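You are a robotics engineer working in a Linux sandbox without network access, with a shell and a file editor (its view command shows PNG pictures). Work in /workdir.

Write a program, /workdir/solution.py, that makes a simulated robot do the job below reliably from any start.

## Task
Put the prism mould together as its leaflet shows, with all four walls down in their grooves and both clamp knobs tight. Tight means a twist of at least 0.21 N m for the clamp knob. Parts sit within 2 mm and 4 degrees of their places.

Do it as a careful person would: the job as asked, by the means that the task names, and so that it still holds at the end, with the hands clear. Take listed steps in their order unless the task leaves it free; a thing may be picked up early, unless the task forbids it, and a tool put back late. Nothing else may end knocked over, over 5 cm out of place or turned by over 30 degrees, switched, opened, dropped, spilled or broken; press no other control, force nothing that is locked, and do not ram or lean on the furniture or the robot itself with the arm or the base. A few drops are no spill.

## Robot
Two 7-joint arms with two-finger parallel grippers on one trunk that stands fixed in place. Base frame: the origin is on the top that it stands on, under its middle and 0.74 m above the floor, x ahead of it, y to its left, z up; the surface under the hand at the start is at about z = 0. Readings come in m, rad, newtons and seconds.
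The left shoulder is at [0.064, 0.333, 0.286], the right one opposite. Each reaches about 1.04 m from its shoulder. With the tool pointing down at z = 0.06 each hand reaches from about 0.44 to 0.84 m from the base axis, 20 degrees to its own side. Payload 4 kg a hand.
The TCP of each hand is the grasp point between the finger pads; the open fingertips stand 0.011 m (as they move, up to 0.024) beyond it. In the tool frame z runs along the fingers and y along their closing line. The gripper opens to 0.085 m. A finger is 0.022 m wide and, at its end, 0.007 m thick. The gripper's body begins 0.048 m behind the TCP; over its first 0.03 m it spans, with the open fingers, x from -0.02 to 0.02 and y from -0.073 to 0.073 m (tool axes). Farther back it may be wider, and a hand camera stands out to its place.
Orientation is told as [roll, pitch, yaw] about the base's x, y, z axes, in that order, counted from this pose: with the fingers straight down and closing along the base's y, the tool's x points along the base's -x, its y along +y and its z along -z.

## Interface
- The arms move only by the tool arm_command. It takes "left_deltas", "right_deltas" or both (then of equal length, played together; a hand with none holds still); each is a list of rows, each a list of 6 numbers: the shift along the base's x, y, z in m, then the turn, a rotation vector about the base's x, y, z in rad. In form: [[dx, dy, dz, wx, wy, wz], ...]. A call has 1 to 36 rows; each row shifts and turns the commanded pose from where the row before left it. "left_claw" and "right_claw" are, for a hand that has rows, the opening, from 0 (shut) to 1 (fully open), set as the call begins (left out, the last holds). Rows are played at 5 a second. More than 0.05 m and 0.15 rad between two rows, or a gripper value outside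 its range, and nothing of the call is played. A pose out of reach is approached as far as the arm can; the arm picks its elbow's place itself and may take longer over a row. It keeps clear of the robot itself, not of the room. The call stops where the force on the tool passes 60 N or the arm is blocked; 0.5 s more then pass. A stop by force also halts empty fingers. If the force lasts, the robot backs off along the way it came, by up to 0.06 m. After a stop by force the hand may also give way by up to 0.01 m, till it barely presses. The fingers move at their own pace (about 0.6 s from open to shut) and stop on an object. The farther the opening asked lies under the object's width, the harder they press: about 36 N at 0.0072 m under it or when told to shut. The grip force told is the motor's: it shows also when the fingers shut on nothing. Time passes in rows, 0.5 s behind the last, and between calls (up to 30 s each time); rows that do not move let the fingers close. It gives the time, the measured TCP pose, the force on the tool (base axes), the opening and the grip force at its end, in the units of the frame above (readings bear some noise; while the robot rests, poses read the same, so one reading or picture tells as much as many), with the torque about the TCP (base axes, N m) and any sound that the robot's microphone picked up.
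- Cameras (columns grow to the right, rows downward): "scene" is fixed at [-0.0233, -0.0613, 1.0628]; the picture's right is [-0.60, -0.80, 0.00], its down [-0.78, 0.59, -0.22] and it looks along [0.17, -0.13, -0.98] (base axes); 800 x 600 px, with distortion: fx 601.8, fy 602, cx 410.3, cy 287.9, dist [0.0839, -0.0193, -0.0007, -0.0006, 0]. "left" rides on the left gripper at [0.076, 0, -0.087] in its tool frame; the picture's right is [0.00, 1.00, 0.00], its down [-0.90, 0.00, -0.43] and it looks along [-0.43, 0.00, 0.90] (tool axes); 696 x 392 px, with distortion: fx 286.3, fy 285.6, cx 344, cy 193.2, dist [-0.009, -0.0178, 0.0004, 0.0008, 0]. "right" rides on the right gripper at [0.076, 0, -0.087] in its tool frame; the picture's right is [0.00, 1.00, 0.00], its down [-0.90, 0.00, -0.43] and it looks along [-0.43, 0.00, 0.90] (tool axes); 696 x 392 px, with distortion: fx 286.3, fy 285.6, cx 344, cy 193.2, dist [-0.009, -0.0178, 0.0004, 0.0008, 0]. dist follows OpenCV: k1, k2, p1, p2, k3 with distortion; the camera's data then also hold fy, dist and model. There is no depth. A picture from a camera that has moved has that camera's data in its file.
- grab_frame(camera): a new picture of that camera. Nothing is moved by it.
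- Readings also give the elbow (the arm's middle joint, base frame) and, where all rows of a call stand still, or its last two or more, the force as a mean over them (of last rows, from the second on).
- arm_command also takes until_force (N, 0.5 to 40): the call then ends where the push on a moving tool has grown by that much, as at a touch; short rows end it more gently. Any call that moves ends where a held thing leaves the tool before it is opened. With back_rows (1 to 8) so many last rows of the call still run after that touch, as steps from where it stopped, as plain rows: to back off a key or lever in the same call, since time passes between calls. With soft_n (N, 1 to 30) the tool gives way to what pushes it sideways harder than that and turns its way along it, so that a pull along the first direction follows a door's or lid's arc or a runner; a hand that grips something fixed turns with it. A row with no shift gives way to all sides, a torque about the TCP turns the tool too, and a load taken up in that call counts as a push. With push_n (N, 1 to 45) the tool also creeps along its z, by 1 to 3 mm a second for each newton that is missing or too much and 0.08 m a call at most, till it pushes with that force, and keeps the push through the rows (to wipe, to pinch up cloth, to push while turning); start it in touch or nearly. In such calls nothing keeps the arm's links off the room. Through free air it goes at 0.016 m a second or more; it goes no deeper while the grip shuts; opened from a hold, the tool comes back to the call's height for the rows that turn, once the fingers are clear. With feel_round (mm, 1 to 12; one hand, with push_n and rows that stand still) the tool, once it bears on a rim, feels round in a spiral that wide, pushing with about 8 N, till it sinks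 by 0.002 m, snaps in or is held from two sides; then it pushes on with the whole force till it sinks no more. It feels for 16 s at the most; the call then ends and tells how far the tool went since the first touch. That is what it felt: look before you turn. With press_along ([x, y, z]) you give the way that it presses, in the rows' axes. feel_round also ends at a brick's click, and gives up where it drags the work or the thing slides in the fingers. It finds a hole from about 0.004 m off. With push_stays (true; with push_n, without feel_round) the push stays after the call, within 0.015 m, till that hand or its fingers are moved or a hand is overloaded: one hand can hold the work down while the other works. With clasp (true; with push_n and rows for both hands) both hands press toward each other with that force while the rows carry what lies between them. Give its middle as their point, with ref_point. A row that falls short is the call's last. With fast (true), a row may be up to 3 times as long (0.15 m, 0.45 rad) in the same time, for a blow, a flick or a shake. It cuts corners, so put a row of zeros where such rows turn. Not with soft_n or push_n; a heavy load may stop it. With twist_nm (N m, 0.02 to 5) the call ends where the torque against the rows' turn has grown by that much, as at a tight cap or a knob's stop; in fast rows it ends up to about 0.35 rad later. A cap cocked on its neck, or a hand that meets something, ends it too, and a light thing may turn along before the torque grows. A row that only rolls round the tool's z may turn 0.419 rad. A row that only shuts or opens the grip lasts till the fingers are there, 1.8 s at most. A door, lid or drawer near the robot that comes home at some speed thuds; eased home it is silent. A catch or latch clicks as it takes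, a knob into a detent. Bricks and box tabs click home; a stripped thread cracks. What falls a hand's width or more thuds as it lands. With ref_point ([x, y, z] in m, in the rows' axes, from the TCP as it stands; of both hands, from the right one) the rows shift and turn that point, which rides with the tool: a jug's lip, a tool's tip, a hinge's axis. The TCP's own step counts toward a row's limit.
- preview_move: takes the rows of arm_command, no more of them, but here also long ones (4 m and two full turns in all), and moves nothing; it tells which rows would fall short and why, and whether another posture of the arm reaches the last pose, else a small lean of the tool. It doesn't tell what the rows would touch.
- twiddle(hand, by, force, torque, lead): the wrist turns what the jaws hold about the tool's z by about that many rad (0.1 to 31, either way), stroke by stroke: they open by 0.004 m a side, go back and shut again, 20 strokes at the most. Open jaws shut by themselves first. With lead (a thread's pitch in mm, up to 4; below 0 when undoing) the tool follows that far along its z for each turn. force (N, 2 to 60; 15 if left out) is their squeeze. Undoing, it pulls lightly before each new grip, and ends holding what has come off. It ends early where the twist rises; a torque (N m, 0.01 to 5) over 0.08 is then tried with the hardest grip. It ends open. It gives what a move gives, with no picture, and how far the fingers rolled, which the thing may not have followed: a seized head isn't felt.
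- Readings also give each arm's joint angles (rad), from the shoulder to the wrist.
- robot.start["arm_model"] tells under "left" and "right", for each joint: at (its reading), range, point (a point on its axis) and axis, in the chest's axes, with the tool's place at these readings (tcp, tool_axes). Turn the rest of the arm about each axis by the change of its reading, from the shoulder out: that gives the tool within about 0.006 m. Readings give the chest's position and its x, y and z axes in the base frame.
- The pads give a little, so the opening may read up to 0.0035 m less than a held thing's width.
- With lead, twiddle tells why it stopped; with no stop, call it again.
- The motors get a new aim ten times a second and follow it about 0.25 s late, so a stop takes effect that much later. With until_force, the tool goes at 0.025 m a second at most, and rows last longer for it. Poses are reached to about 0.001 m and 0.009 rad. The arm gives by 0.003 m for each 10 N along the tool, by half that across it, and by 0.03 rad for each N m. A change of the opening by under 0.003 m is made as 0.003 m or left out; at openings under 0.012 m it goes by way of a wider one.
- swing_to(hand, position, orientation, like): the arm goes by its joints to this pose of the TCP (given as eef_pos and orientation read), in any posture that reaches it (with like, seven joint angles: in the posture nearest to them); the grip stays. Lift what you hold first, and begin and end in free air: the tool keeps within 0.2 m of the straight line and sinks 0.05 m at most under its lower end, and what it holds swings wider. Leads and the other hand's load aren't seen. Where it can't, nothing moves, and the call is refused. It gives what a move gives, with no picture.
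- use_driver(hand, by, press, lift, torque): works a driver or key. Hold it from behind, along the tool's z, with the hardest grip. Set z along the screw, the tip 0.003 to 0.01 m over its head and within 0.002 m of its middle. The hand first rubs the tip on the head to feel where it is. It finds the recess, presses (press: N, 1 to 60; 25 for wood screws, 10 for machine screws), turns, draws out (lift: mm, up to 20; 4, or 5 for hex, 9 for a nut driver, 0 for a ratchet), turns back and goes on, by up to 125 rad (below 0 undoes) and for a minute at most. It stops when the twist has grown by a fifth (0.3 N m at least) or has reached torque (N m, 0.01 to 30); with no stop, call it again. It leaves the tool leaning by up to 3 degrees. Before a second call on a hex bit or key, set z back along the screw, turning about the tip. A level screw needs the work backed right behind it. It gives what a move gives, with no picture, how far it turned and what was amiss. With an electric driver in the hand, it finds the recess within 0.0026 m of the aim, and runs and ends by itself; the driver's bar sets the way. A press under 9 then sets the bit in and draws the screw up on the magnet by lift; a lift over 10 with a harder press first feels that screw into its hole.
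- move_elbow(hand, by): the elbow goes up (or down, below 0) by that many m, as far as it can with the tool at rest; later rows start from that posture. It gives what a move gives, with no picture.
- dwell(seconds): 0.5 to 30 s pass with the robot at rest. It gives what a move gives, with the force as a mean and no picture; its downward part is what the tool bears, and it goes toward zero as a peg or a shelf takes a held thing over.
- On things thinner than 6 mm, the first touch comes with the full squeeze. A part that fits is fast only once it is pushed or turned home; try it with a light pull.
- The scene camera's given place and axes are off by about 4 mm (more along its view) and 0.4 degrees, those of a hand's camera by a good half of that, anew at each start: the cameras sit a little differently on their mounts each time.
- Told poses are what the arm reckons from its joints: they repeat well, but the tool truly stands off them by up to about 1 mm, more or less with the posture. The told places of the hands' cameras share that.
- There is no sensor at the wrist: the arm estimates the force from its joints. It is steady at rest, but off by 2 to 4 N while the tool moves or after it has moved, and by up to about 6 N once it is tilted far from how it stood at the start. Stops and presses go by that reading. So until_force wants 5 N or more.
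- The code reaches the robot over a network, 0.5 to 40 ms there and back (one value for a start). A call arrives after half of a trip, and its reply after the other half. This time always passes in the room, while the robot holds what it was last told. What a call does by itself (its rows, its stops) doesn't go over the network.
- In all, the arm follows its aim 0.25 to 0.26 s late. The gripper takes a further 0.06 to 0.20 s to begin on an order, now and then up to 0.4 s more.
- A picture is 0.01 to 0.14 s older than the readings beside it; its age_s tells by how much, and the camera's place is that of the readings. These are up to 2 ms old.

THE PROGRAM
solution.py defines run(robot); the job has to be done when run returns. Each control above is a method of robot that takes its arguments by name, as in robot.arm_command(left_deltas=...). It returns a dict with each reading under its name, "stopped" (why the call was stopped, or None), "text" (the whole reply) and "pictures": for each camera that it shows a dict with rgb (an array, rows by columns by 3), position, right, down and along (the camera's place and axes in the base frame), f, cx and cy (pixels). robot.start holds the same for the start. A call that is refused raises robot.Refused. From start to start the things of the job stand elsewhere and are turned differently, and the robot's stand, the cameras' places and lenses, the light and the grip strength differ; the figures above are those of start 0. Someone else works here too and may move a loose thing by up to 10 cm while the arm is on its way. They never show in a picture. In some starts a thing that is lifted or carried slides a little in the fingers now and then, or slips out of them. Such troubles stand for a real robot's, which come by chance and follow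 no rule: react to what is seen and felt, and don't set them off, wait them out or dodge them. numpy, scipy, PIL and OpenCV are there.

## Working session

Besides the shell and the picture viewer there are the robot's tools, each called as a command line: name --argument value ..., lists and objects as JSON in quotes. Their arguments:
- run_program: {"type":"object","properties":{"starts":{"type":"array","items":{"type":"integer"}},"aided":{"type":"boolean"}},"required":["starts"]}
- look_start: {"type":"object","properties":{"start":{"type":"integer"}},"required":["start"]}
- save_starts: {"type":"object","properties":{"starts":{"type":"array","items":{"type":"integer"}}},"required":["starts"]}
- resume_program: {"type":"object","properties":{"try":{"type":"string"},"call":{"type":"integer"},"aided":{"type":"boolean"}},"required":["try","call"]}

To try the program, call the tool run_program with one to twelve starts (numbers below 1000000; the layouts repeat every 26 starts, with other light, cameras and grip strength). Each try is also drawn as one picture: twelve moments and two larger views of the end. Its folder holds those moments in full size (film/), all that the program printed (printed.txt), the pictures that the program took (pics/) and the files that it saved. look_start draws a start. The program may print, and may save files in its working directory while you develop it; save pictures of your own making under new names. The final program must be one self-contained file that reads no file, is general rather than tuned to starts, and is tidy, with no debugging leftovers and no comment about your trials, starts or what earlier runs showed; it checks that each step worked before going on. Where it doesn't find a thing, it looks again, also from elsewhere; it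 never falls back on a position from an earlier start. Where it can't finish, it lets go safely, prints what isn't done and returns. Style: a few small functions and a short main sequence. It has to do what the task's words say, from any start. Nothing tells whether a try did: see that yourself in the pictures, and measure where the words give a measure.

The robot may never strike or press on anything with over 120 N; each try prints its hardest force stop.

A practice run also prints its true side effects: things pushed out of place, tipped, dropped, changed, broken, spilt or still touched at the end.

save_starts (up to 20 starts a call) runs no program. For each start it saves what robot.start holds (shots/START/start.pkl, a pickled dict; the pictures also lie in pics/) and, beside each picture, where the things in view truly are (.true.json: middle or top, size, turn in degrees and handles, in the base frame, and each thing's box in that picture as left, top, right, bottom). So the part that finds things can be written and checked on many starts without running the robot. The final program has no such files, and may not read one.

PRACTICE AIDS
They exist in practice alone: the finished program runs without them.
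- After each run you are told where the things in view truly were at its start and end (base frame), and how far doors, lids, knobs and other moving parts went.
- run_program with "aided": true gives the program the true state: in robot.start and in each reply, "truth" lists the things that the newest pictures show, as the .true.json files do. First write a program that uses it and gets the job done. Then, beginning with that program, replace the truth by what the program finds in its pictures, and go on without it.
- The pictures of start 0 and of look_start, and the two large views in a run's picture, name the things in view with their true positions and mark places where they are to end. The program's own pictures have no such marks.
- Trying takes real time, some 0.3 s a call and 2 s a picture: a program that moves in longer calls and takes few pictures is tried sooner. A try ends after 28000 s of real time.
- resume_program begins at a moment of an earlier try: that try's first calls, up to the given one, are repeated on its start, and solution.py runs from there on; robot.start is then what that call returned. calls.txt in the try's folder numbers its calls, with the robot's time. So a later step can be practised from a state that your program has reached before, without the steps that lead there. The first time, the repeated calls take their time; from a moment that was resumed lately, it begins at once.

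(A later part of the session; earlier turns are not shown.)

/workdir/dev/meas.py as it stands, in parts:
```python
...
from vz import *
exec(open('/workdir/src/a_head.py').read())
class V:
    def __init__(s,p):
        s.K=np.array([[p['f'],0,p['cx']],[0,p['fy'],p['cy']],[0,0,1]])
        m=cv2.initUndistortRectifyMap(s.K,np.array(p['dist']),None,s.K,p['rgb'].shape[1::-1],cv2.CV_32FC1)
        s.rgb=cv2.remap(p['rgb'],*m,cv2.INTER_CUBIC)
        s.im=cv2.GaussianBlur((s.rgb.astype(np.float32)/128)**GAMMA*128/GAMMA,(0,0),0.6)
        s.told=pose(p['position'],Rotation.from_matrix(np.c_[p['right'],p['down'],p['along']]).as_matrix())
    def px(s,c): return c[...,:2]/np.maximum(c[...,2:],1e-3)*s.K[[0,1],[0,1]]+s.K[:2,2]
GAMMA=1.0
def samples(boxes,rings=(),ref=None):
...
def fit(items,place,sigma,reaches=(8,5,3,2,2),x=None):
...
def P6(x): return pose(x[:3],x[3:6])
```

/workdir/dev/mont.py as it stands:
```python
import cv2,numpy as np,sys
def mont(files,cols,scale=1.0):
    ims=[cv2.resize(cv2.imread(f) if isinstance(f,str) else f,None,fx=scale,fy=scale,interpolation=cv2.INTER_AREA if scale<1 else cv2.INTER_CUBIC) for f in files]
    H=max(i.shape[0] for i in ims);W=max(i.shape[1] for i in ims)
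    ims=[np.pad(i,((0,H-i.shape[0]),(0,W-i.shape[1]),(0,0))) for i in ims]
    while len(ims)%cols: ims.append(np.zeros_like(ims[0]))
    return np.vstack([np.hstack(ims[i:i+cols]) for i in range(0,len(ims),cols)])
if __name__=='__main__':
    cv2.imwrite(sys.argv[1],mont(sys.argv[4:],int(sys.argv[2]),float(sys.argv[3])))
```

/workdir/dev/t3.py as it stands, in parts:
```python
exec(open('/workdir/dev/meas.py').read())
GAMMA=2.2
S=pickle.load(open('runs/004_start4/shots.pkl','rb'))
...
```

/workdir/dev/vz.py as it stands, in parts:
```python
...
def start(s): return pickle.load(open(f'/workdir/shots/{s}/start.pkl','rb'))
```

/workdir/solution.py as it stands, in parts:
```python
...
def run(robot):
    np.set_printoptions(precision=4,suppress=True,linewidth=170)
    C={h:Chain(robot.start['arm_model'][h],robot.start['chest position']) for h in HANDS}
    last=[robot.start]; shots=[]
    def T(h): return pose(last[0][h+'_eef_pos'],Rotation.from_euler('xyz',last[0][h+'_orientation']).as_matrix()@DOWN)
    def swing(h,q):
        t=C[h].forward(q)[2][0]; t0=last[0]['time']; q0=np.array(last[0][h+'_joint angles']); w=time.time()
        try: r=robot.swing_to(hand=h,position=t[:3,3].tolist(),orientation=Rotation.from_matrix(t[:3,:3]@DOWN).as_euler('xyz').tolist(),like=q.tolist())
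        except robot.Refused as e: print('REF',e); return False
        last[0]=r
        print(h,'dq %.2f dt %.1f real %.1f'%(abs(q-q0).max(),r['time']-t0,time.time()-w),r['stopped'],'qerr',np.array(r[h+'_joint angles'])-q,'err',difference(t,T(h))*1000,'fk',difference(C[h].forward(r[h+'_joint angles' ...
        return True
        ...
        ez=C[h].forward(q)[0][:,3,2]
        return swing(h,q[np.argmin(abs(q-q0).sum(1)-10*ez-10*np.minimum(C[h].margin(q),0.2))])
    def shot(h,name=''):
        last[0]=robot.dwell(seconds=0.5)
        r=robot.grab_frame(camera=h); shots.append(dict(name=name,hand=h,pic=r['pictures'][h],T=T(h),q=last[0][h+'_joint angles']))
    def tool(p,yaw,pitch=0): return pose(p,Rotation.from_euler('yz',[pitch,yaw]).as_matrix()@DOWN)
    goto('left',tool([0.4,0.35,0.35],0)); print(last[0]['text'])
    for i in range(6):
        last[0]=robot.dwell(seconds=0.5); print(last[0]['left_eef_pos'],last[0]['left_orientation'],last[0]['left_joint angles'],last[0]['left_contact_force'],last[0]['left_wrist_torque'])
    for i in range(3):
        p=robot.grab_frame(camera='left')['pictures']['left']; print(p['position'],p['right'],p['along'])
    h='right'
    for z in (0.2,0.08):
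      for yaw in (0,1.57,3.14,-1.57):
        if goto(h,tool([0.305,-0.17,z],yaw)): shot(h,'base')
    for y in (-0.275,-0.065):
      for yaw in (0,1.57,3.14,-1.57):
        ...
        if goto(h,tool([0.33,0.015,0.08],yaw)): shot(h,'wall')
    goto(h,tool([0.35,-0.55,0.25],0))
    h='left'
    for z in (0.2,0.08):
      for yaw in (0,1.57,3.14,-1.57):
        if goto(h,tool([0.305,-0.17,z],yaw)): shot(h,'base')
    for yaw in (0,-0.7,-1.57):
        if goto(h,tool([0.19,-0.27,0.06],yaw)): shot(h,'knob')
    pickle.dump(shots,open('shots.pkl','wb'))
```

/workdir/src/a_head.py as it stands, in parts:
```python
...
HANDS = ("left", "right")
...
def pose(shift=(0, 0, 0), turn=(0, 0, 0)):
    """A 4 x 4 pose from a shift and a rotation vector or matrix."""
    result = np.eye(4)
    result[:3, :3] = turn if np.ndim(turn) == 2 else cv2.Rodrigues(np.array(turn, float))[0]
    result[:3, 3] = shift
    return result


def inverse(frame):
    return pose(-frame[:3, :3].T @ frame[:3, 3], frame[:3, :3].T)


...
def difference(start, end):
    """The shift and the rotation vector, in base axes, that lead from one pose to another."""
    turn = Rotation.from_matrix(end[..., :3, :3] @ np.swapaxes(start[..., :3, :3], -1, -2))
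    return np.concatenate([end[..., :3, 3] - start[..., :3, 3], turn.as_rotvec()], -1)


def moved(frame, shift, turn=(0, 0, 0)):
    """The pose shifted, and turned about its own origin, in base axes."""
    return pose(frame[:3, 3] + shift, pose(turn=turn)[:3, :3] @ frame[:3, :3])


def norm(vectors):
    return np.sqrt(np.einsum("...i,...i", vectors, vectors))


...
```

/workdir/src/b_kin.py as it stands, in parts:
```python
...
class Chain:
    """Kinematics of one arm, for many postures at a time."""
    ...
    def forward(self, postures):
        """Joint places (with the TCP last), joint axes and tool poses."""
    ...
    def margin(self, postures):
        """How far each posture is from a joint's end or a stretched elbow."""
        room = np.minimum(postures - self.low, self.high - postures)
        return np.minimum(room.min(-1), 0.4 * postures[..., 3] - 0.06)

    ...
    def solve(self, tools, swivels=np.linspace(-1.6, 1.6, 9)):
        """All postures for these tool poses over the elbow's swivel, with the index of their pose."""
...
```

View /workdir/dev/m1.png

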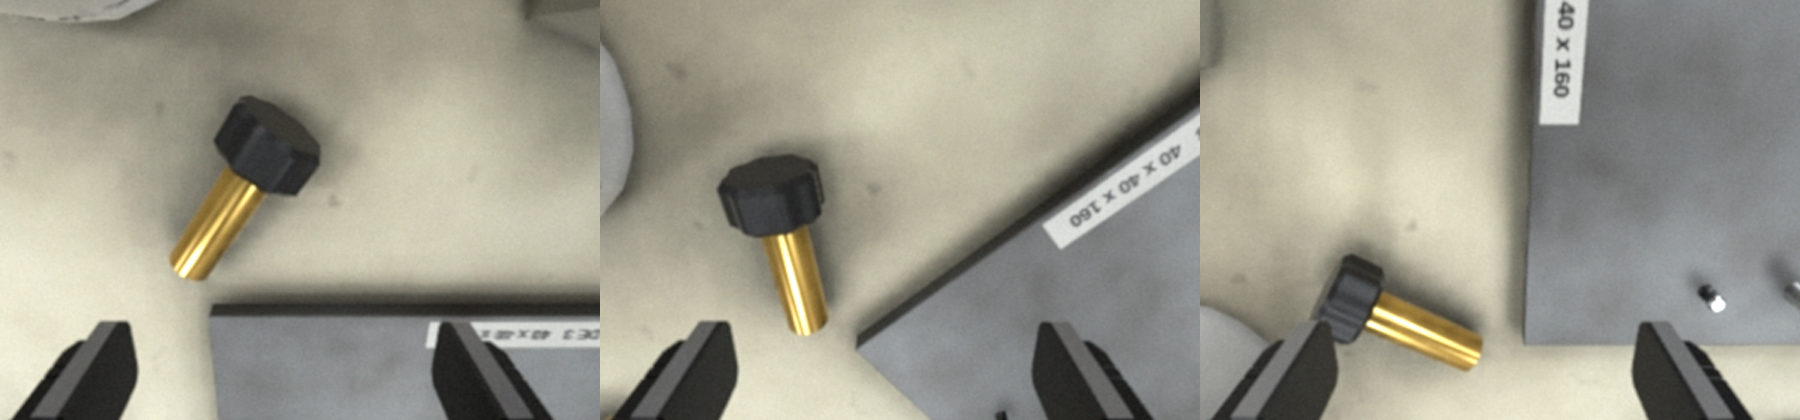

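```bash
cd /workdir
python3 - <<'E'
s=open('/workdir/dev/meas.py').read().split("class V:")[1]
open('/workdir/dev/meas_in.py','w').write("class V:"+s.replace('GAMMA=1.0','GAMMA=2.2'))
E
cat > dev/hack.py <<'E'
import pickle,time
DOWN=np.diag([-1.,1,-1])
np.set_printoptions(precision=2,suppress=True,linewidth=170)
MODEL=%s
MOUNT={'right':P6(np.array([0.2432,-1.9029,2.1227,0.9152,0.0332,-3.2089])/1000),'left':P6(np.array([2.07,1.1,0,0.9,0.8,-0.8])/1000)}
def tool(p,yaw,pitch=0): return pose(p,Rotation.from_euler('yz',[pitch,yaw]).as_matrix()@DOWN)
class H:
    def __init__(s,robot):
        s.r=robot; s.last=robot.start; s.shots=[]
        s.C={h:Chain(MODEL[h],[0,0,0.2858]) for h in HANDS}
    def T(s,h): return pose(s.last[h+'_eef_pos'],Rotation.from_euler('xyz',s.last[h+'_orientation']).as_matrix()@DOWN)
    def rep(s,h,tag,t=None):
        r=s.last; extra=[l for l in r['text'].split('\n') if not l.startswith(('left_','right_','chest','time','left joints','right joints'))]
        print(tag,r['time'],'' if t is None else difference(t,s.T(h))*1000,'F',r[h+'_contact_force'],'M',r[h+'_wrist_torque'],'w',r[h+'_width'],r[h+'_grip_force'],extra or '')
    def goto(s,h,t,then=None):
        q,_=s.C[h].solve(t); q0=np.array(s.last[h+'_joint angles'])
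        ez=s.C[h].forward(q)[0][:,3,2]
        q=q[np.argmin(abs(q-q0).sum(1)-10*ez-30*np.minimum(s.C[h].margin(q),0.25))]
        s.last=s.r.swing_to(hand=h,position=t[:3,3].tolist(),orientation=Rotation.from_matrix(t[:3,:3]@DOWN).as_euler('xyz').tolist(),like=q.tolist()); s.rep(h,'swing',t)
    def rows(s,h,rows,tag='rows',t=None,**kw):
        if 'claw' in kw: kw[h+'_claw']=kw.pop('claw')
        s.last=s.r.arm_command(**{h+'_deltas':np.array(rows,float).tolist()},**kw); s.rep(h,tag,t)
    def line(s,h,t,step=0.02,tag='line',**kw):
        d=difference(s.T(h),t); n=int(np.ceil(max(norm(d[:3])/step,norm(d[3:])/0.1,1)))
        s.rows(h,[d/n]*n+[0*d]*(0 if 'until_force' in kw else 2),tag,t,**kw)
    def grip(s,h,w): s.rows(h,[[0]*6]*5,'grip',claw=w/0.085)
    def shot(s,h,name=''):
        r=s.r.grab_frame(camera=h); s.shots.append(dict(name=name,hand=h,pic=r['pictures'][h],T=s.T(h) if h!='scene' else None)); s.truth=r.get('truth')
        pickle.dump(s.shots,open('shots.pkl','wb'))
        return V(r['pictures'][h])
    def see(s,h,model,T0,name=''):
        v=s.shot(h,name); f=lambda x:model
        x,r,ms=fit([(v,f)],lambda x:[inverse(v.told@MOUNT[h])@T0@P6(x)],[.002,.002,.0003,1e-4,1e-4,.02],(5,3,2,2))
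        print('see',name,x*1000,np.median(abs(r))); return T0@P6(x*[1,1,0,0,0,1])
PLATE=([((-.022,-.088,0),(-.014,.088,.04)),((-.0141,-.045,0),(.014,.045,.006))]+[((-.025,a,0),(-.02195,b,.04)) for a,b in((-.088,-.0805),(-.0695,-.0305),(-.0195,.0195),(.0305,.0695),(.0805,.088))],[((0,0,.006),.0048),((0,.033,.006),.0036),((0,-.033,.006),.0036)])
WALL=([((-.0825,-.005,0),(.0825,.005,.04))],[])
BASE=pose([0.305,-0.17,0],[0,0,-np.pi/2])
def up(t,z): return moved(t,[0,0,z])
E
cat > dev/e3.py <<'E'
def run(robot):
    b=H(robot); h='right'
    b.goto('left',tool([0.4,0.35,0.35],0.5))
    for c,yaw,side in (([0.371,-0.377,0],83,-1),([0.431,-0.462,0],76,1)):
        P=pose(c,[0,0,np.radians(yaw)])@pose([0.0055,0,0]); G=tool([-0.0195,0,0.037],-np.pi/2*-side)
        b.goto(h,up(P@G,0.07)); b.rows(h,[[0]*6]*2,t=up(P@G,0.07))
        P=b.see(h,PLATE,P,'plate')
        b.line(h,up(P@G,0.05),claw=0.4); b.line(h,P@G); b.line(h,P@G); b.grip(h,0); b.line(h,up(P@G,0.08)); b.shot(h,'held')
        goal=BASE@pose([side*0.105,0,0.01],[0,0,0 if side>0 else np.pi])@G
        b.goto(h,up(goal,0.07)); b.line(h,up(goal,0.022)); b.line(h,up(goal,0.022)); b.line(h,up(goal,0.022)); b.shot(h,'over')
        b.line(h,up(goal,-0.004),0.002,'down',until_force=8); b.rows(h,[[0]*6]*3,t=goal); b.shot(h,'in')
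        b.grip(h,0.03); b.line(h,up(goal,0.08)); b.grip(h,0.085)
        b.see(h,PLATE,goal@inverse(G),'placed')
    P=pose([0.33,0.015,0],[0,0,np.radians(-1)]); G=tool([0,0,0.04],0)
    b.goto(h,up(P@G,0.07)); b.rows(h,[[0]*6]*2,t=up(P@G,0.07))
    P=b.see(h,WALL,P,'wall')
    b.line(h,up(P@G,0.05),claw=0.4); b.line(h,P@G); b.line(h,P@G); b.grip(h,0); b.line(h,up(P@G,0.09)); b.shot(h,'held')
    goal=BASE@pose([0,0.075,0.01])@G
    b.goto(h,up(goal,0.08)); b.line(h,up(goal,0.044)); b.line(h,up(goal,0.044)); b.line(h,up(goal,0.044)); b.shot(h,'over')
    b.line(h,up(goal,-0.004),0.002,'down',until_force=8); b.rows(h,[[0]*6]*3,t=goal); b.shot(h,'in')
E
cat > dev/mkhack.sh <<'E'
python3 - $1 <<'P'
import pickle,sys
m=pickle.load(open('/workdir/shots/4/start.pkl','rb'))['arm_model']
r=lambda f:open('/workdir/'+f).read()
open('/workdir/solution.py','w').write(r('src/a_head.py')+r('src/b_kin.py')+r('dev/meas_in.py')+r('dev/hack.py').replace('MODEL=%s','MODEL='+repr(m))+r(sys.argv[1]))
P
E
bash dev/mkhack.sh dev/e3.py
```

```text
(no output)
```

run_program --starts '[4]' --aided true

```text
start 4: the program ran to its end; ended at 97 s after 60 calls; force stops 0; side effects: pm wall2 is still touched; picture: runs/005_start4/film.png
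truly, at the start (base frame, m): grooved end plate middle [0.371, -0.377, 0.02], turned 83.0 degrees; grooved end plate middle [0.431, -0.462, 0.02], turned 76.0 degrees; mould wall middle [0.124, -0.118, 0.02], turned -107.0 degrees; mould wall middle [0.299, 0.158, 0.02], turned 153.0 degrees; mould wall middle [0.33, 0.015, 0.02], turned -1.0 degrees; mould wall middle [0.447, 0.17, 0.02], turned 59.0 degrees; clamp knob middle [0.159, -0.288, 0.012], turned -104.0 degrees; clamp knob middle [0.167, -0.432, 0.012], turned 9.0 degrees; knob peg block middle [0.305, -0.56, 0.013], turned -90.0 degrees; prism mould leaflet middle [0.64, -0.172, 0.133], turned -89.0 degrees; prism mould base middle [0.305, -0.17, 0.014], turned -90.0 degrees; mortar prism middle [0.65, 0.246, 0.02], turned -85.0 degrees
truly, at the end (base frame, m): grooved end plate middle [0.229, -0.136, 0.03], turned 137.0 degrees; grooved end plate middle [0.305, -0.27, 0.03], turned -90.0 degrees; mould wall middle [0.124, -0.118, 0.02], turned -107.0 degrees; mould wall middle [0.299, 0.158, 0.02], turned 153.0 degrees; mould wall middle [0.38, -0.169, 0.03], turned -90.0 degrees; mould wall middle [0.447, 0.17, 0.02], turned 59.0 degrees; clamp knob middle [0.159, -0.288, 0.012], turned -104.0 degrees; clamp knob middle [0.167, -0.432, 0.012], turned 9.0 degrees; prism mould base middle [0.305, -0.17, 0.014], turned -90.0 degrees; prism mould leaflet middle [0.64, -0.172, 0.133], turned -89.0 degrees; knob peg block middle [0.305, -0.56, 0.013], turned -90.0 degrees; mortar prism middle [0.65, 0.37, 0.02], turned -87.0 degrees; mortar prism middle [0.65, 0.308, 0.02], turned -92.0 degrees; mortar prism middle [0.65, 0.246, 0.02], turned -85.0 degrees
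1 -2.99  5.  ] F [-2.5, -1.2, -7.0] M [0.21, -0.35, -0.09] w 0.0108 25.7 
line 59.4 [ 0.2  -0.3   0.3  -1.99  4.   -3.  ] F [-1.8, -0.9, -7.2] M [0.06, -0.31, -0.13] w 0.0108 25.7 
line 60.5 [-0.4   1.2   0.4   5.   -2.01 -2.99] F [-2.2, -0.7, -7.0] M [-0.03, -0.46, -0.16] w 0.0108 26.0 
down 63.9 [-0.9  0.   4.3  0.  -4.   2. ] F [-2.8, -1.1, -5.0] M [0.12, -0.26, -0.08] w 0.0108 25.4 ["stopped in row 14 (right hand): the force on the tool changed by as much as was asked; the commanded pose now lies on the row's line, as far along as the tool got"]
rows 65.0 [-0.8  0.   0.4  0.  -4.   2. ] F [-2.8, -0.9, -6.1] M [-0.02, -0.43, -0.08] w 0.0108 26.2 
grip 66.9  F [-1.1, 2.4, 1.3] M [-0.31, -0.43, -0.21] w 0.0304 0.0 
line 68.6 [-0.5 -0.3 -0.4 -3.  -0.   2. ] F [-0.9, -0.7, -1.9] M [-0.05, -0.2, -0.22] w 0.0296 0.0 
grip 70.7  F [-0.9, -0.7, -1.9] M [-0.04, -0.21, -0.22] w 0.0852 0.1 
see placed [ 0.41 -0.5  -0.02 -0.   -0.    0.78] 0.33958452060343497
swing 73.7 [-0.1  -0.2   0.5   3.04  1.94 -2.55] F [-1.2, -1.2, -1.5] M [0.08, -0.32, -0.13] w 0.0852 0.0 
rows 74.6 [ 0.1  -0.6   0.4   3.04  1.94 -2.55] F [-1.3, -1.2, -1.6] M [0.09, -0.34, -0.13] w 0.0852 0.1 
see wall [ 0.61  0.07 -0.08 -0.    0.   -0.89] 0.3468304003604591
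line 75.9 [-0.71  0.44 -1.   -3.03 -1.95  4.35] F [-0.7, -0.8, -0.3] M [-0.1, -0.26, -0.17] w 0.0344 0.0 
line 77.6 [-0.01  0.24  1.   -3.04 -1.94 -4.65] F [-1.4, 0.3, -0.8] M [-0.26, -0.3, 0.09] w 0.0344 0.0 
line 78.7 [ 0.59  0.04 -0.5   2.06  3.97  4.34] F [-1.1, -0.3, 0.7] M [-0.09, -0.17, -0.02] w 0.0344 0.0 
grip 80.7  F [-0.4, -0.2, 0.8] M [-0.11, 0.1, 0.06] w 0.01 26.2 
line 82.6 [-0.31  0.14  0.1  -3.06 -2.94 -2.66] F [-0.6, -0.8, -5.7] M [-0.09, -0.09, -0.12] w 0.01 25.7 
swing 86.7 [-0.1  0.  -0.1  2.   4.  -0.2] F [-2.3, -1.2, -4.4] M [-0.04, -0.34, 0.03] w 0.01 25.9 
line 88.0 [-0.1   0.    0.2  -4.   -5.   -0.19] F [0.4, -1.3, -6.3] M [0.02, 0.04, -0.03] w 0.01 25.3 
line 89.1 [ 0.  -0.1 -0.3  3.   2.  -0.2] F [-0.7, -1.4, -5.2] M [0.01, -0.1, 0.0] w 0.01 25.8 
line 90.2 [ 0.  -0.1  0.2  3.   2.  -0.2] F [-1.1, -1.2, -5.5] M [-0.02, -0.16, -0.02] w 0.01 26.2 
down 96.1 [ 0.1  0.5  3.8  0.  -5.   0.8] F [-0.9, 0.0, -3.8] M [-0.06, -0.12, -0.07] w 0.01 25.6 ["stopped in row 25 (right hand): the force on the tool changed by as much as was asked; the commanded pose now lies on the row's line, as far along as the tool got"]
rows 97.2 [ 0.3   0.6  -0.1  -2.    2.   -2.21] F [-0.6, -1.5, -1.7] M [0.25, -0.21, -0.13] w 0.01 25.3
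```

```bash
cd /workdir; d=$(ls -d runs/* | tail -1); sed 's/  */ /g' $d/printed.txt | head -40 | cut -c1-260
```

```text
swing 3.0 [ 0. 0.2 0. 3.19 -1.67 1. ] F [1.6, 1.1, 0.2] M [0.0, 0.35, 0.19] w 0.0852 0.2 
swing 5.2 [-0.09 -0.3 -0.4 2.74 -2.35 3.18] F [-0.6, -0.1, -0.9] M [-0.1, -0.11, -0.07] w 0.0852 0.0 
rows 6.1 [ 0.31 -0.4 -0. 2.74 -2.35 3.18] F [-0.6, -0.1, -0.9] M [-0.1, -0.11, -0.07] w 0.0852 0.0 
see plate [-0.12 0.76 -0.1 0. -0. 1.22] 0.2007970459837657
line 7.5 [-0.65 0.13 0.3 -1.49 4.22 -5.04] F [-0.6, -1.9, 0.8] M [-0.02, -0.27, 0.0] w 0.0344 0.1 
line 9.0 [-0.65 0.33 0. -2.58 -4.73 3.95] F [-1.1, -0.6, -1.5] M [-0.05, -0.2, -0.07] w 0.0344 0.0 
line 10.1 [ 1.15 0.43 -0.2 4.22 1.49 -4.05] F [-0.3, 0.6, -1.5] M [-0.22, -0.19, 0.02] w 0.0344 0.0 
grip 12.0 F [-2.1, -2.3, 2.1] M [-0.16, -0.19, -0.02] w 0.0112 26.1 
line 13.8 [-0.45 -0.57 0. -0.25 -1.98 -5.04] F [-1.4, -1.3, -5.6] M [-0.01, -0.37, -0.2] w 0.0108 25.9 
swing 17.6 [-0.3 0.2 -0.3 0. 0. -5. ] F [-3.2, -2.1, -3.8] M [0.17, -0.51, -0.26] w 0.0132 25.7 
line 19.1 [ 0. -0.5 0. -2. -0. 2. ] F [-1.6, 0.0, -3.0] M [-0.26, -0.17, -0.03] w 0.0132 25.7 
line 20.2 [ 0.4 0. 0. -4. -0. 2. ] F [-2.5, -1.1, -3.8] M [-0.19, -0.21, 0.04] w 0.0132 25.7 
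line 21.3 [-0.4 0.2 0.1 5. 0.01 5. ] F [-2.5, -1.6, -2.9] M [-0.26, -0.36, 0.07] w 0.0132 25.6 
down 23.9 [-0.1 0.2 12.8 7. 2. -0.01] F [-1.9, 1.4, 0.9] M [-0.39, -0.41, -0.09] w 0.0132 25.4 ["stopped in row 10 (right hand): the force on the tool changed by as much as was asked; the commanded pose now lies on the row's line, as far along as the tool got"
rows 25.0 [-0.2 0.2 8.8 7. 2. -0.01] F [-1.8, 1.1, 0.4] M [-0.38, -0.41, 0.01] w 0.0132 26.1 
grip 26.9 F [-2.2, 0.9, 0.2] M [-0.35, -0.47, 0.04] w 0.0296 0.0 
line 28.6 [-0.3 -0.4 0. -3. -0. -0. ] F [-1.1, -0.4, -1.0] M [-0.2, -0.3, -0.07] w 0.0296 0.1 
grip 30.7 F [-1.1, -0.4, -0.9] M [-0.21, -0.3, -0.07] w 0.0848 0.1 
see placed [-0.25 -0.05 -0.02 -0. 0. 15.48] 0.65844183007338
swing 42.3 [-0.01 0.58 -0.1 2.91 3.4 -1.25] F [-1.1, -1.0, 0.5] M [-0.16, -0.14, -0.1] w 0.0848 0.0 
rows 43.2 [ 0.09 0.58 -0.1 2.91 3.4 -1.25] F [-1.2, -0.9, 0.5] M [-0.17, -0.15, -0.1] w 0.0848 0.1 
see plate [ 0.19 -0.35 0.01 -0. -0. 5.79] 0.2176181617156066
line 44.4 [-0.61 -0.99 -0.3 -1.91 -3.65 2.96] F [-1.2, -1.2, 0.4] M [-0.03, -0.11, -0.08] w 0.034 0.0 
line 45.9 [ 0.49 0.21 0.2 -1.94 0.48 -6.03] F [-0.3, -1.5, 0.5] M [0.06, -0.17, -0.01] w 0.034 0.1 
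line 47.0 [ 0.49 0.21 0.3 -1.94 0.47 2.97] F [-0.9, -2.3, 0.0] M [0.21, -0.26, -0.06] w 0.034 0.0 
grip 48.9 F [-0.9, -2.4, 0.0] M [0.18, -0.43, -0.03] w 0.0108 26.0 
line 50.6 [-0.31 -0.19 0. -1.94 0.47 2.97] F [-0.6, -0.5, -8.3] M [-0.2, -0.33, -0.01] w 0.0108 25.7 
swing 56.7 [ 0.1 0.1 -0.2 -2. 2. -2. ] F [-1.9, -0.7, -6.9] M [0.01, -0.31, -0.11] w 0.0108 25.8 
line 58.2 [ 0.1 -0.3 0.2 3.01 -2.99 5. ] F [-2.5, -1.2, -7.0] M [0.21, -0.35, -0.09] w 0.0108 25.7 
line 59.4 [ 0.2 -0.3 0.3 -1.99 4. -3. ] F [-1.8, -0.9, -7.2] M [0.06, -0.31, -0.13] w 0.0108 25.7 
line 60.5 [-0.4 1.2 0.4 5. -2.01 -2.99] F [-2.2, -0.7, -7.0] M [-0.03, -0.46, -0.16] w 0.0108 26.0 
down 63.9 [-0.9 0. 4.3 0. -4. 2. ] F [-2.8, -1.1, -5.0] M [0.12, -0.26, -0.08] w 0.0108 25.4 ["stopped in row 14 (right hand): the force on the tool changed by as much as was asked; the commanded pose now lies on the row's line, as far along as the tool got"]
rows 65.0 [-0.8 0. 0.4 0. -4. 2. ] F [-2.8, -0.9, -6.1] M [-0.02, -0.43, -0.08] w 0.0108 26.2 
grip 66.9 F [-1.1, 2.4, 1.3] M [-0.31, -0.43, -0.21] w 0.0304 0.0 
line 68.6 [-0.5 -0.3 -0.4 -3. -0. 2. ] F [-0.9, -0.7, -1.9] M [-0.05, -0.2, -0.22] w 0.0296 0.0 
grip 70.7 F [-0.9, -0.7, -1.9] M [-0.04, -0.21, -0.22] w 0.0852 0.1 
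see placed [ 0.41 -0.5 -0.02 -0. -0. 0.78] 0.33958452060343497
swing 73.7 [-0.1 -0.2 0.5 3.04 1.94 -2.55] F [-1.2, -1.2, -1.5] M [0.08, -0.32, -0.13] w 0.0852 0.0 
rows 74.6 [ 0.1 -0.6 0.4 3.04 1.94 -2.55] F [-1.3, -1.2, -1.6] M [0.09, -0.34, -0.13] w 0.0852 0.1 
see wall [ 0.61 0.07 -0.08 -0. 0. -0.89] 0.3468304003604591
```

```bash
cd /workdir; cat > dev/show.py <<'E'
import sys; sys.path.insert(0,'/workdir/dev')
from vz import *
import glob
d=sorted(glob.glob('/workdir/runs/%s*'%sys.argv[1]))[-1]
S=pickle.load(open(d+'/shots.pkl','rb')); print([(i,s['name']) for i,s in enumerate(S)])
cv2.imwrite('/workdir/dev/m1.png',mont([np.clip(S[int(i)]['pic']['rgb'][...,::-1]*1.3,0,255).astype(np.uint8) for i in sys.argv[2:]],2))
E
python3 dev/show.py 005 1 2 3 7 11 12; grep -n "sound\|thud\|click" runs/005_start4/printed.txt | cut -c1-50
```

```text
[(0, 'plate'), (1, 'held'), (2, 'over'), (3, 'in'), (4, 'placed'), (5, 'plate'), (6, 'held'), (7, 'over'), (8, 'in'), (9, 'placed'), (10, 'wall'), (11, 'held'), (12, 'over'), (13, 'in')]
```

View /workdir/dev/m1.png

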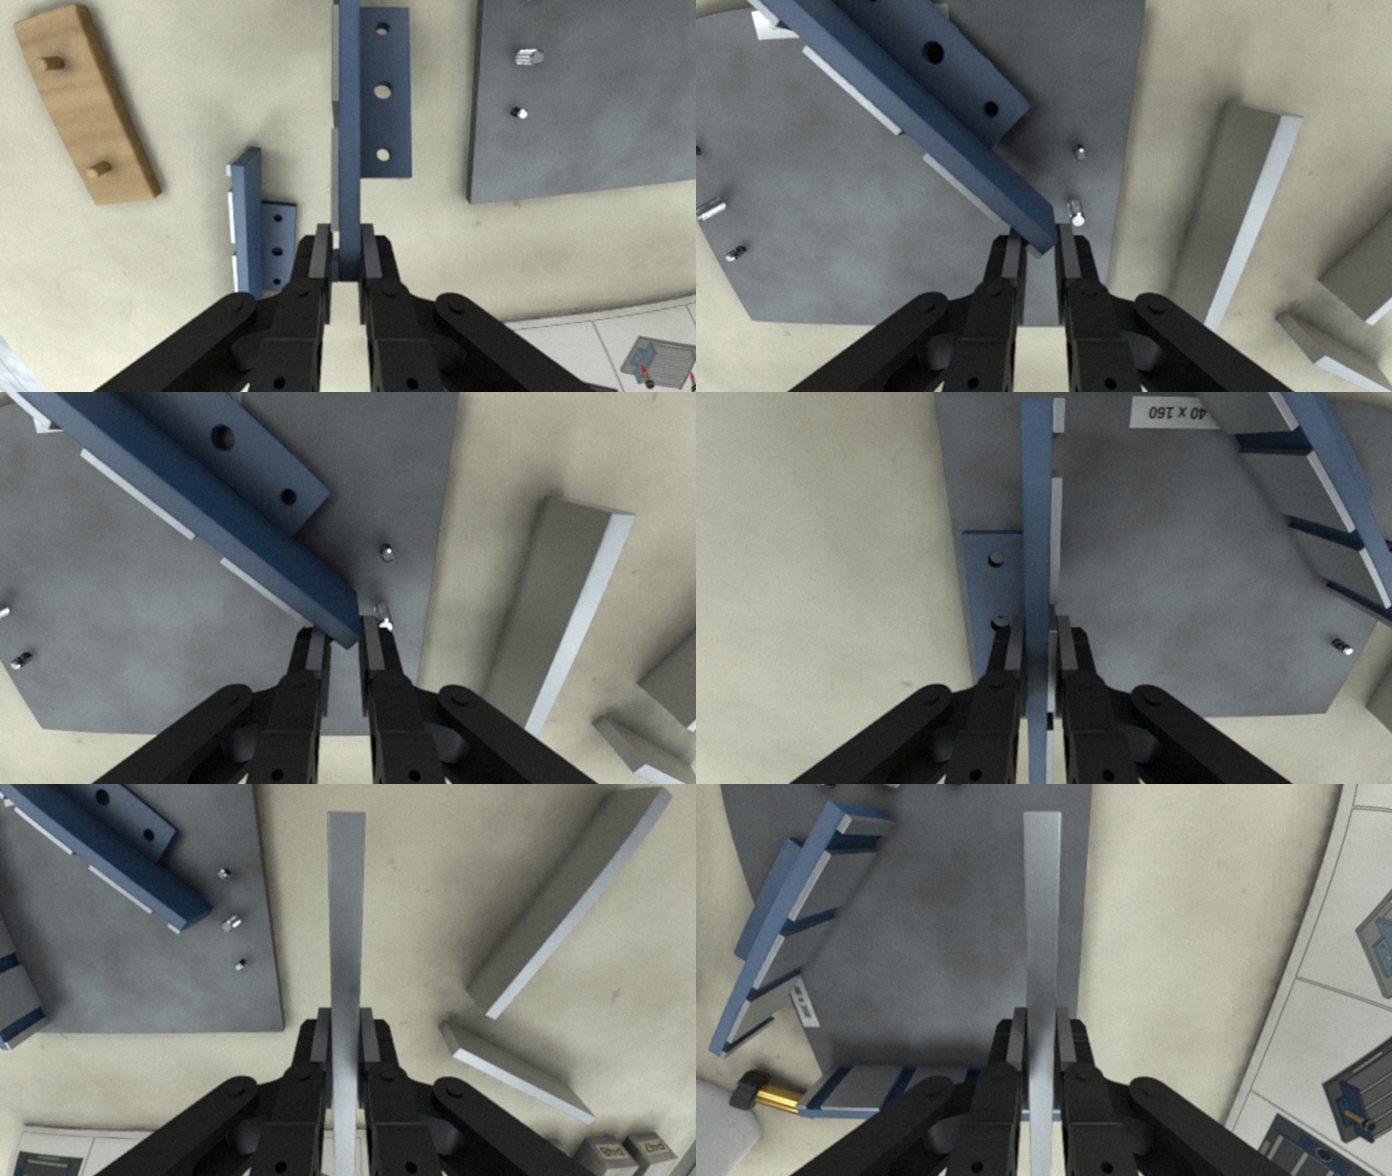

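```bash
cd /workdir; cat > dev/e4.py <<'E'
def run(robot):
    b=H(robot); h='right'
    def tr(): print('   T',[(t['centre'],t['yaw'],t['tilt']) for t in b.last['truth'] if 'plate' in t['name']])
    b.goto('left',tool([0.4,0.35,0.35],0.5)); tr()
    for c,yaw,side in (([0.371,-0.377,0],83,-1),):
        P=pose(c,[0,0,np.radians(yaw)])@pose([0.0055,0,0]); G=tool([-0.0195,0,0.037],-np.pi/2*-side)
        b.goto(h,up(P@G,0.07)); tr(); b.rows(h,[[0]*6]*2,t=up(P@G,0.07)); tr()
        P=b.see(h,PLATE,P,'plate')
        b.line(h,up(P@G,0.05),claw=0.4); tr(); b.line(h,P@G); tr(); b.line(h,P@G); tr(); b.grip(h,0); tr(); b.line(h,up(P@G,0.08)); tr()
E
bash dev/mkhack.sh dev/e4.py
```

```text
(no output)
```

run_program --starts '[4]' --aided true

```text
start 4: the program ran to its end; ended at 14 s after 9 calls; force stops 0; side effects: pm end0 is still touched; picture: runs/006_start4/film.png
truly, at the start (base frame, m): grooved end plate middle [0.371, -0.377, 0.02], turned 83.0 degrees; grooved end plate middle [0.431, -0.462, 0.02], turned 76.0 degrees; mould wall middle [0.124, -0.118, 0.02], turned -107.0 degrees; mould wall middle [0.299, 0.158, 0.02], turned 153.0 degrees; mould wall middle [0.33, 0.015, 0.02], turned -1.0 degrees; mould wall middle [0.447, 0.17, 0.02], turned 59.0 degrees; clamp knob middle [0.159, -0.288, 0.012], turned -104.0 degrees; clamp knob middle [0.167, -0.432, 0.012], turned 9.0 degrees; knob peg block middle [0.305, -0.56, 0.013], turned -90.0 degrees; prism mould leaflet middle [0.64, -0.172, 0.133], turned -89.0 degrees; prism mould base middle [0.305, -0.17, 0.014], turned -90.0 degrees; mortar prism middle [0.65, 0.246, 0.02], turned -85.0 degrees
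truly, at the end (base frame, m): grooved end plate middle [0.37, -0.377, 0.1], turned 83.0 degrees; grooved end plate middle [0.431, -0.462, 0.02], turned 76.0 degrees; mould wall middle [0.124, -0.118, 0.02], turned -107.0 degrees; mould wall middle [0.299, 0.158, 0.02], turned 153.0 degrees; mould wall middle [0.33, 0.015, 0.02], turned -1.0 degrees; mould wall middle [0.447, 0.17, 0.02], turned 59.0 degrees; clamp knob middle [0.159, -0.288, 0.012], turned -104.0 degrees; clamp knob middle [0.167, -0.432, 0.012], turned 9.0 degrees; knob peg block middle [0.305, -0.56, 0.013], turned -90.0 degrees; prism mould base middle [0.305, -0.17, 0.014], turned -90.0 degrees; prism mould leaflet middle [0.64, -0.172, 0.133], turned -89.0 degrees; mortar prism middle [0.65, 0.37, 0.02], turned -87.0 degrees; mortar prism middle [0.65, 0.308, 0.02], turned -92.0 degrees; mortar prism middle [0.65, 0.246, 0.02], turned -85.0 degrees
swing 3.0 [ 0.1   0.7   0.5  -2.07 -4.55 -1.01] F [1.1, 0.7, 0.0] M [0.15, 0.25, 0.24] w 0.0852 0.2 
   T [([0.371, -0.377, 0.02], 83.0, 0), ([0.431, -0.462, 0.02], 76.0, 0)]
swing 5.2 [ 0.11  0.2   0.1   0.    0.   -1.83] F [-0.4, -0.1, -0.9] M [-0.08, -0.13, -0.07] w 0.0852 0.0 
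   T [([0.371, -0.377, 0.02], 83.0, 0), ([0.431, -0.462, 0.02], 76.0, 0)]
rows 6.1 [ 0.01 -0.   -0.    0.    0.   -1.83] F [-0.5, -0.3, -0.8] M [-0.07, -0.14, -0.06] w 0.0852 0.1 
   T [([0.371, -0.377, 0.02], 83.0, 0), ([0.431, -0.462, 0.02], 76.0, 0)]
see plate [-0.15  0.55 -0.05  0.   -0.    0.6 ] 0.20179414542807883
line 7.5 [-0.44 -0.42  0.3   0.24  1.98 -2.42] F [-0.6, -0.5, 0.2] M [-0.15, -0.27, -0.02] w 0.0344 0.1 
   T [([0.371, -0.377, 0.02], 83.0, 0), ([0.431, -0.462, 0.02], 76.0, 0)]
line 9.1 [ 0.06 -0.02 -0.2   0.48  3.97  4.58] F [-0.9, -0.3, -1.3] M [-0.16, -0.19, -0.08] w 0.0344 0.0 
   T [([0.371, -0.377, 0.02], 83.0, 0), ([0.431, -0.462, 0.02], 76.0, 0)]
line 10.2 [-0.14  0.78 -0.2   2.87 -9.42 -1.41] F [-0.7, -0.1, 0.0] M [-0.19, -0.19, -0.15] w 0.0344 0.1 
   T [([0.371, -0.377, 0.02], 83.0, 0), ([0.431, -0.462, 0.02], 76.0, 0)]
grip 12.1  F [-0.8, 0.9, -0.3] M [-0.25, -0.37, -0.18] w 0.0108 25.3 
   T [([0.371, -0.376, 0.02], 83.0, 0), ([0.431, -0.462, 0.02], 76.0, 0)]
line 14.0 [-0.44 -0.42  0.3  -8.81  2.09 -0.42] F [-0.7, -0.2, -7.6] M [-0.13, -0.23, -0.13] w 0.0108 25.9 
   T [([0.37, -0.377, 0.1], 83.0, 1), ([0.431, -0.462, 0.02], 76.0, 0)]
```

```bash
cd /workdir
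cat > dev/e4.py <<'E'
def run(robot):
    b=H(robot); h='right'
    t=tool([0.42,-0.3,0.15],-1.0)
    b.goto(h,t)
    def pr(tag,c): print(tag,'%.1f'%b.last['time'],difference(c,b.T(h))*1000,((np.array(b.last[h+'_joint angles'])-q0)*1000).round().astype(int))
    q0=np.array(b.last[h+'_joint angles'])
    b.rep=lambda *a,**k:None
    for i in range(4): b.last=robot.dwell(seconds=1); pr('dwell',t)
    for i in range(3): b.rows(h,[[0]*6]); pr('zero',t)
    c=t
    for i in range(8): d=np.array([0,0,0,0,0,0.002]); c=moved(c,d[:3],d[3:]); b.rows(h,[d]); pr('yaw+2',c)
    for i in range(6): d=np.array([0,0,0,0,0,-0.002]); c=moved(c,d[:3],d[3:]); b.rows(h,[d]); pr('yaw-2',c)
    for i in range(6): d=np.array([0.0003,0,0,0,0,0]); c=moved(c,d[:3],d[3:]); b.rows(h,[d]); pr('x+.3',c)
    for i in range(3):
        d=np.array([0,0,-0.005,0,0,0]); c=moved(c,2*d[:3],d[3:]); b.rows(h,[d]*2); pr('z-10',c)
        for j in range(3): b.last=robot.dwell(seconds=0.7); pr('dwell',c)
    for i in range(2):
        d=np.array([0,0,0.04,0,0,0.1]); c=moved(c,2*d[:3],2*d[3:]); b.rows(h,[d]*2); pr('z+80',c)
        for j in range(3): b.last=robot.dwell(seconds=0.5); pr('dwell',c)
E
bash dev/mkhack.sh dev/e4.py
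```

```text
(no output)
```

run_program --starts '[4]' --aided true

```text
start 4: the program ran to its end; ended at 59 s after 48 calls; force stops 0; side effects: none; picture: runs/007_start4/film.png
truly, at the start (base frame, m): grooved end plate middle [0.371, -0.377, 0.02], turned 83.0 degrees; grooved end plate middle [0.431, -0.462, 0.02], turned 76.0 degrees; mould wall middle [0.124, -0.118, 0.02], turned -107.0 degrees; mould wall middle [0.299, 0.158, 0.02], turned 153.0 degrees; mould wall middle [0.33, 0.015, 0.02], turned -1.0 degrees; mould wall middle [0.447, 0.17, 0.02], turned 59.0 degrees; clamp knob middle [0.159, -0.288, 0.012], turned -104.0 degrees; clamp knob middle [0.167, -0.432, 0.012], turned 9.0 degrees; knob peg block middle [0.305, -0.56, 0.013], turned -90.0 degrees; prism mould leaflet middle [0.64, -0.172, 0.133], turned -89.0 degrees; prism mould base middle [0.305, -0.17, 0.014], turned -90.0 degrees; mortar prism middle [0.65, 0.246, 0.02], turned -85.0 degrees
truly, at the end (base frame, m): grooved end plate middle [0.371, -0.377, 0.02], turned 83.0 degrees; grooved end plate middle [0.431, -0.462, 0.02], turned 76.0 degrees; mould wall middle [0.124, -0.118, 0.02], turned -107.0 degrees; mould wall middle [0.299, 0.158, 0.02], turned 153.0 degrees; mould wall middle [0.33, 0.015, 0.02], turned -1.0 degrees; mould wall middle [0.447, 0.17, 0.02], turned 59.0 degrees; clamp knob middle [0.159, -0.288, 0.012], turned -104.0 degrees; clamp knob middle [0.167, -0.432, 0.012], turned 9.0 degrees; prism mould leaflet middle [0.64, -0.172, 0.133], turned -89.0 degrees; prism mould base middle [0.305, -0.17, 0.014], turned -90.0 degrees; knob peg block middle [0.305, -0.56, 0.013], turned -90.0 degrees; mortar prism middle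 [0.65, 0.246, 0.02], turned -85.0 degrees
4.  ] [-2 -2 -7  0  3 -2 12]
yaw-2 29.6 [ 0.   -0.1  -0.1   2.77 -0.57 -2.  ] [-2 -2 -7  0  3 -2 12]
yaw-2 30.3 [ 0.   -0.1  -0.1   2.77 -0.57 -0.  ] [-2 -2 -7  0  3 -2 12]
yaw-2 31.0 [ 0.   -0.1  -0.1   2.77 -0.57  2.  ] [-2 -2 -7  0  3 -2 12]
yaw-2 31.7 [ 0.   -0.1  -0.1   2.77 -0.57  4.  ] [-2 -2 -7  0  3 -2 12]
yaw-2 32.4 [ 0.1   0.   -0.1   1.93 -1.13 -3.  ] [-2 -2 -5  0  2 -2  5]
yaw-2 33.1 [ 0.   -0.1  -0.2   1.93 -1.14 -1.  ] [-2 -2 -5  0  2 -2  5]
x+.3 33.8 [-0.2  -0.1  -0.1   1.93 -1.14 -1.  ] [-2 -2 -5  0  2 -2  5]
x+.3 34.5 [-0.5  -0.1  -0.1   1.93 -1.14 -1.  ] [-2 -2 -5  0  2 -2  5]
x+.3 35.3 [-0.8  -0.1  -0.1   1.93 -1.14 -1.  ] [-2 -2 -5  0  2 -2  5]
x+.3 36.0 [-0.3  -0.1  -0.2   1.93 -1.14 -1.  ] [-4  0 -7 -2  2  0  5]
x+.3 36.7 [-0.3   0.    0.1   1.93 -1.14 -1.  ] [-4  0 -7 -2  2  0  5]
x+.3 37.4 [-0.6   0.    0.1   1.93 -1.14 -1.  ] [-4  0 -7 -2  2  0  5]
z-10 38.3 [ 0.1   0.1  -0.5   1.68  1.09  1.  ] [-23  21 -26   9 -21 -26  25]
dwell 39.5 [ 0.2   0.2  -0.1   2.77 -0.59 -1.  ] [-23  21 -26   9 -21 -28  25]
dwell 40.7 [ 0.2   0.2  -0.2   2.77 -0.59 -1.  ] [-23  21 -26   9 -21 -28  25]
dwell 41.9 [ 0.2   0.2  -0.1   2.77 -0.59 -1.  ] [-23  21 -26   9 -21 -28  25]
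z-10 42.8 [-0.2  -0.3  -0.4   2.77 -0.59 -1.  ] [-42  38 -47  23 -42 -56  44]
dwell 44.0 [-0.   -0.3   0.    2.77 -0.59 -1.  ] [-42  38 -47  23 -42 -56  44]
dwell 45.3 [-0.1  -0.3  -0.1   2.77 -0.59 -1.  ] [-40  38 -47  23 -42 -56  44]
dwell 46.5 [-0.   -0.3  -0.1   2.77 -0.59 -1.  ] [-40  38 -47  23 -42 -56  44]
z-10 47.4 [ 0.2  -0.7   0.2   2.77 -0.59 -1.  ] [-39  64 -37  35 -82 -77  82]
dwell 48.6 [ 0.2  -0.4   0.4   2.77 -0.59 -1.  ] [-39  64 -37  35 -82 -77  82]
dwell 49.8 [ 0.1  -0.4   0.4   2.77 -0.59 -1.  ] [-39  64 -37  35 -82 -77  82]
dwell 51.0 [ 0.1  -0.4   0.4   2.77 -0.59 -1.  ] [-39  64 -37  35 -82 -77  82]
z+80 51.9 [ 0.1   0.6   0.2   3.5  -3.57  2.  ] [  15 -107  -16  -84  134  133   75]
dwell 52.9 [-0.1   0.   -0.4   3.53 -0.74 -0.  ] [  15 -103  -16  -85  134  135   75]
dwell 53.9 [-0.1   0.   -0.3   3.53 -0.74 -0.  ] [  15 -105  -16  -85  134  135   75]
dwell 55.0 [-0.1   0.   -0.3   3.53 -0.74 -0.  ] [  15 -105  -16  -85  134  135   75]
z+80 55.9 [-0.2   0.    0.    0.54 -2.78  3.  ] [  62 -224   -9 -250  256  370  152]
dwell 56.9 [-0.1 -0.1 -0.2  0.   0.   1. ] [  59 -220   -9 -253  255  374  154]
dwell 57.9 [-0.1 -0.1 -0.1  0.   0.   1. ] [  59 -220   -9 -253  255  374  154]
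dwell 58.9 [-0.1 -0.1 -0.1  0.   0.   1. ] [  59 -220   -9 -253  255  374  154]
```

```bash
cd /workdir; d=$(ls -d runs/* | tail -1); sed 's/  */ /g' $d/printed.txt | head -26 | cut -c1-260
```

```text
swing 15.0 [ 0.4 -0.3 0.1 2.76 -0.61 -6. ] F [-0.4, -0.7, 0.5] M [-0.08, -0.2, -0.05] w 0.0852 0.1 
dwell 16.5 [ 0.4 -0.3 0.1 2.76 -0.61 -6. ] [0 0 0 0 0 0 0]
dwell 18.0 [ 0.4 -0.3 0.1 2.76 -0.61 -6. ] [0 0 0 0 0 0 0]
dwell 19.6 [ 0.4 -0.3 0.1 2.76 -0.61 -6. ] [0 0 0 0 0 0 0]
dwell 21.1 [ 0.4 -0.3 0.1 2.76 -0.61 -6. ] [0 0 0 0 0 0 0]
zero 21.8 [ 0.3 -0.3 0.1 2.76 -0.61 -6. ] [0 0 0 0 0 0 0]
zero 22.5 [ 0.4 -0.3 0.1 2.76 -0.61 -6. ] [0 0 0 0 0 0 0]
zero 23.2 [ 0.3 -0.3 0.1 2.76 -0.61 -6. ] [0 0 0 0 0 0 0]
yaw+2 23.9 [ 0. 0. 0. 2.77 -0.6 1. ] [ 0 -2 -3 2 2 -2 5]
yaw+2 24.6 [ 0. -0.1 -0.1 2.77 -0.59 -1. ] [ 0 -2 -3 0 2 0 5]
yaw+2 25.3 [ 0. -0.1 -0.1 2.77 -0.59 -3. ] [ 0 -2 -3 0 2 0 5]
yaw+2 26.0 [ 0. 0. -0.1 2.77 -0.59 -5. ] [ 0 -2 -3 0 2 0 5]
yaw+2 26.7 [ 0. 0. -0.1 2.77 -0.58 -7. ] [ 0 -2 -3 0 2 0 5]
yaw+2 27.4 [ 0. -0.1 -0.1 2.77 -0.57 -0. ] [-4 -2 -7 0 3 -2 12]
yaw+2 28.2 [ 0.1 -0.1 -0.1 2.77 -0.57 -2. ] [-2 -2 -7 0 3 -2 12]
yaw+2 28.9 [ 0. -0.1 -0.1 2.77 -0.56 -4. ] [-2 -2 -7 0 3 -2 12]
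yaw-2 29.6 [ 0. -0.1 -0.1 2.77 -0.57 -2. ] [-2 -2 -7 0 3 -2 12]
yaw-2 30.3 [ 0. -0.1 -0.1 2.77 -0.57 -0. ] [-2 -2 -7 0 3 -2 12]
yaw-2 31.0 [ 0. -0.1 -0.1 2.77 -0.57 2. ] [-2 -2 -7 0 3 -2 12]
yaw-2 31.7 [ 0. -0.1 -0.1 2.77 -0.57 4. ] [-2 -2 -7 0 3 -2 12]
yaw-2 32.4 [ 0.1 0. -0.1 1.93 -1.13 -3. ] [-2 -2 -5 0 2 -2 5]
yaw-2 33.1 [ 0. -0.1 -0.2 1.93 -1.14 -1. ] [-2 -2 -5 0 2 -2 5]
x+.3 33.8 [-0.2 -0.1 -0.1 1.93 -1.14 -1. ] [-2 -2 -5 0 2 -2 5]
x+.3 34.5 [-0.5 -0.1 -0.1 1.93 -1.14 -1. ] [-2 -2 -5 0 2 -2 5]
x+.3 35.3 [-0.8 -0.1 -0.1 1.93 -1.14 -1. ] [-2 -2 -5 0 2 -2 5]
x+.3 36.0 [-0.3 -0.1 -0.2 1.93 -1.14 -1. ] [-4 0 -7 -2 2 0 5]
```

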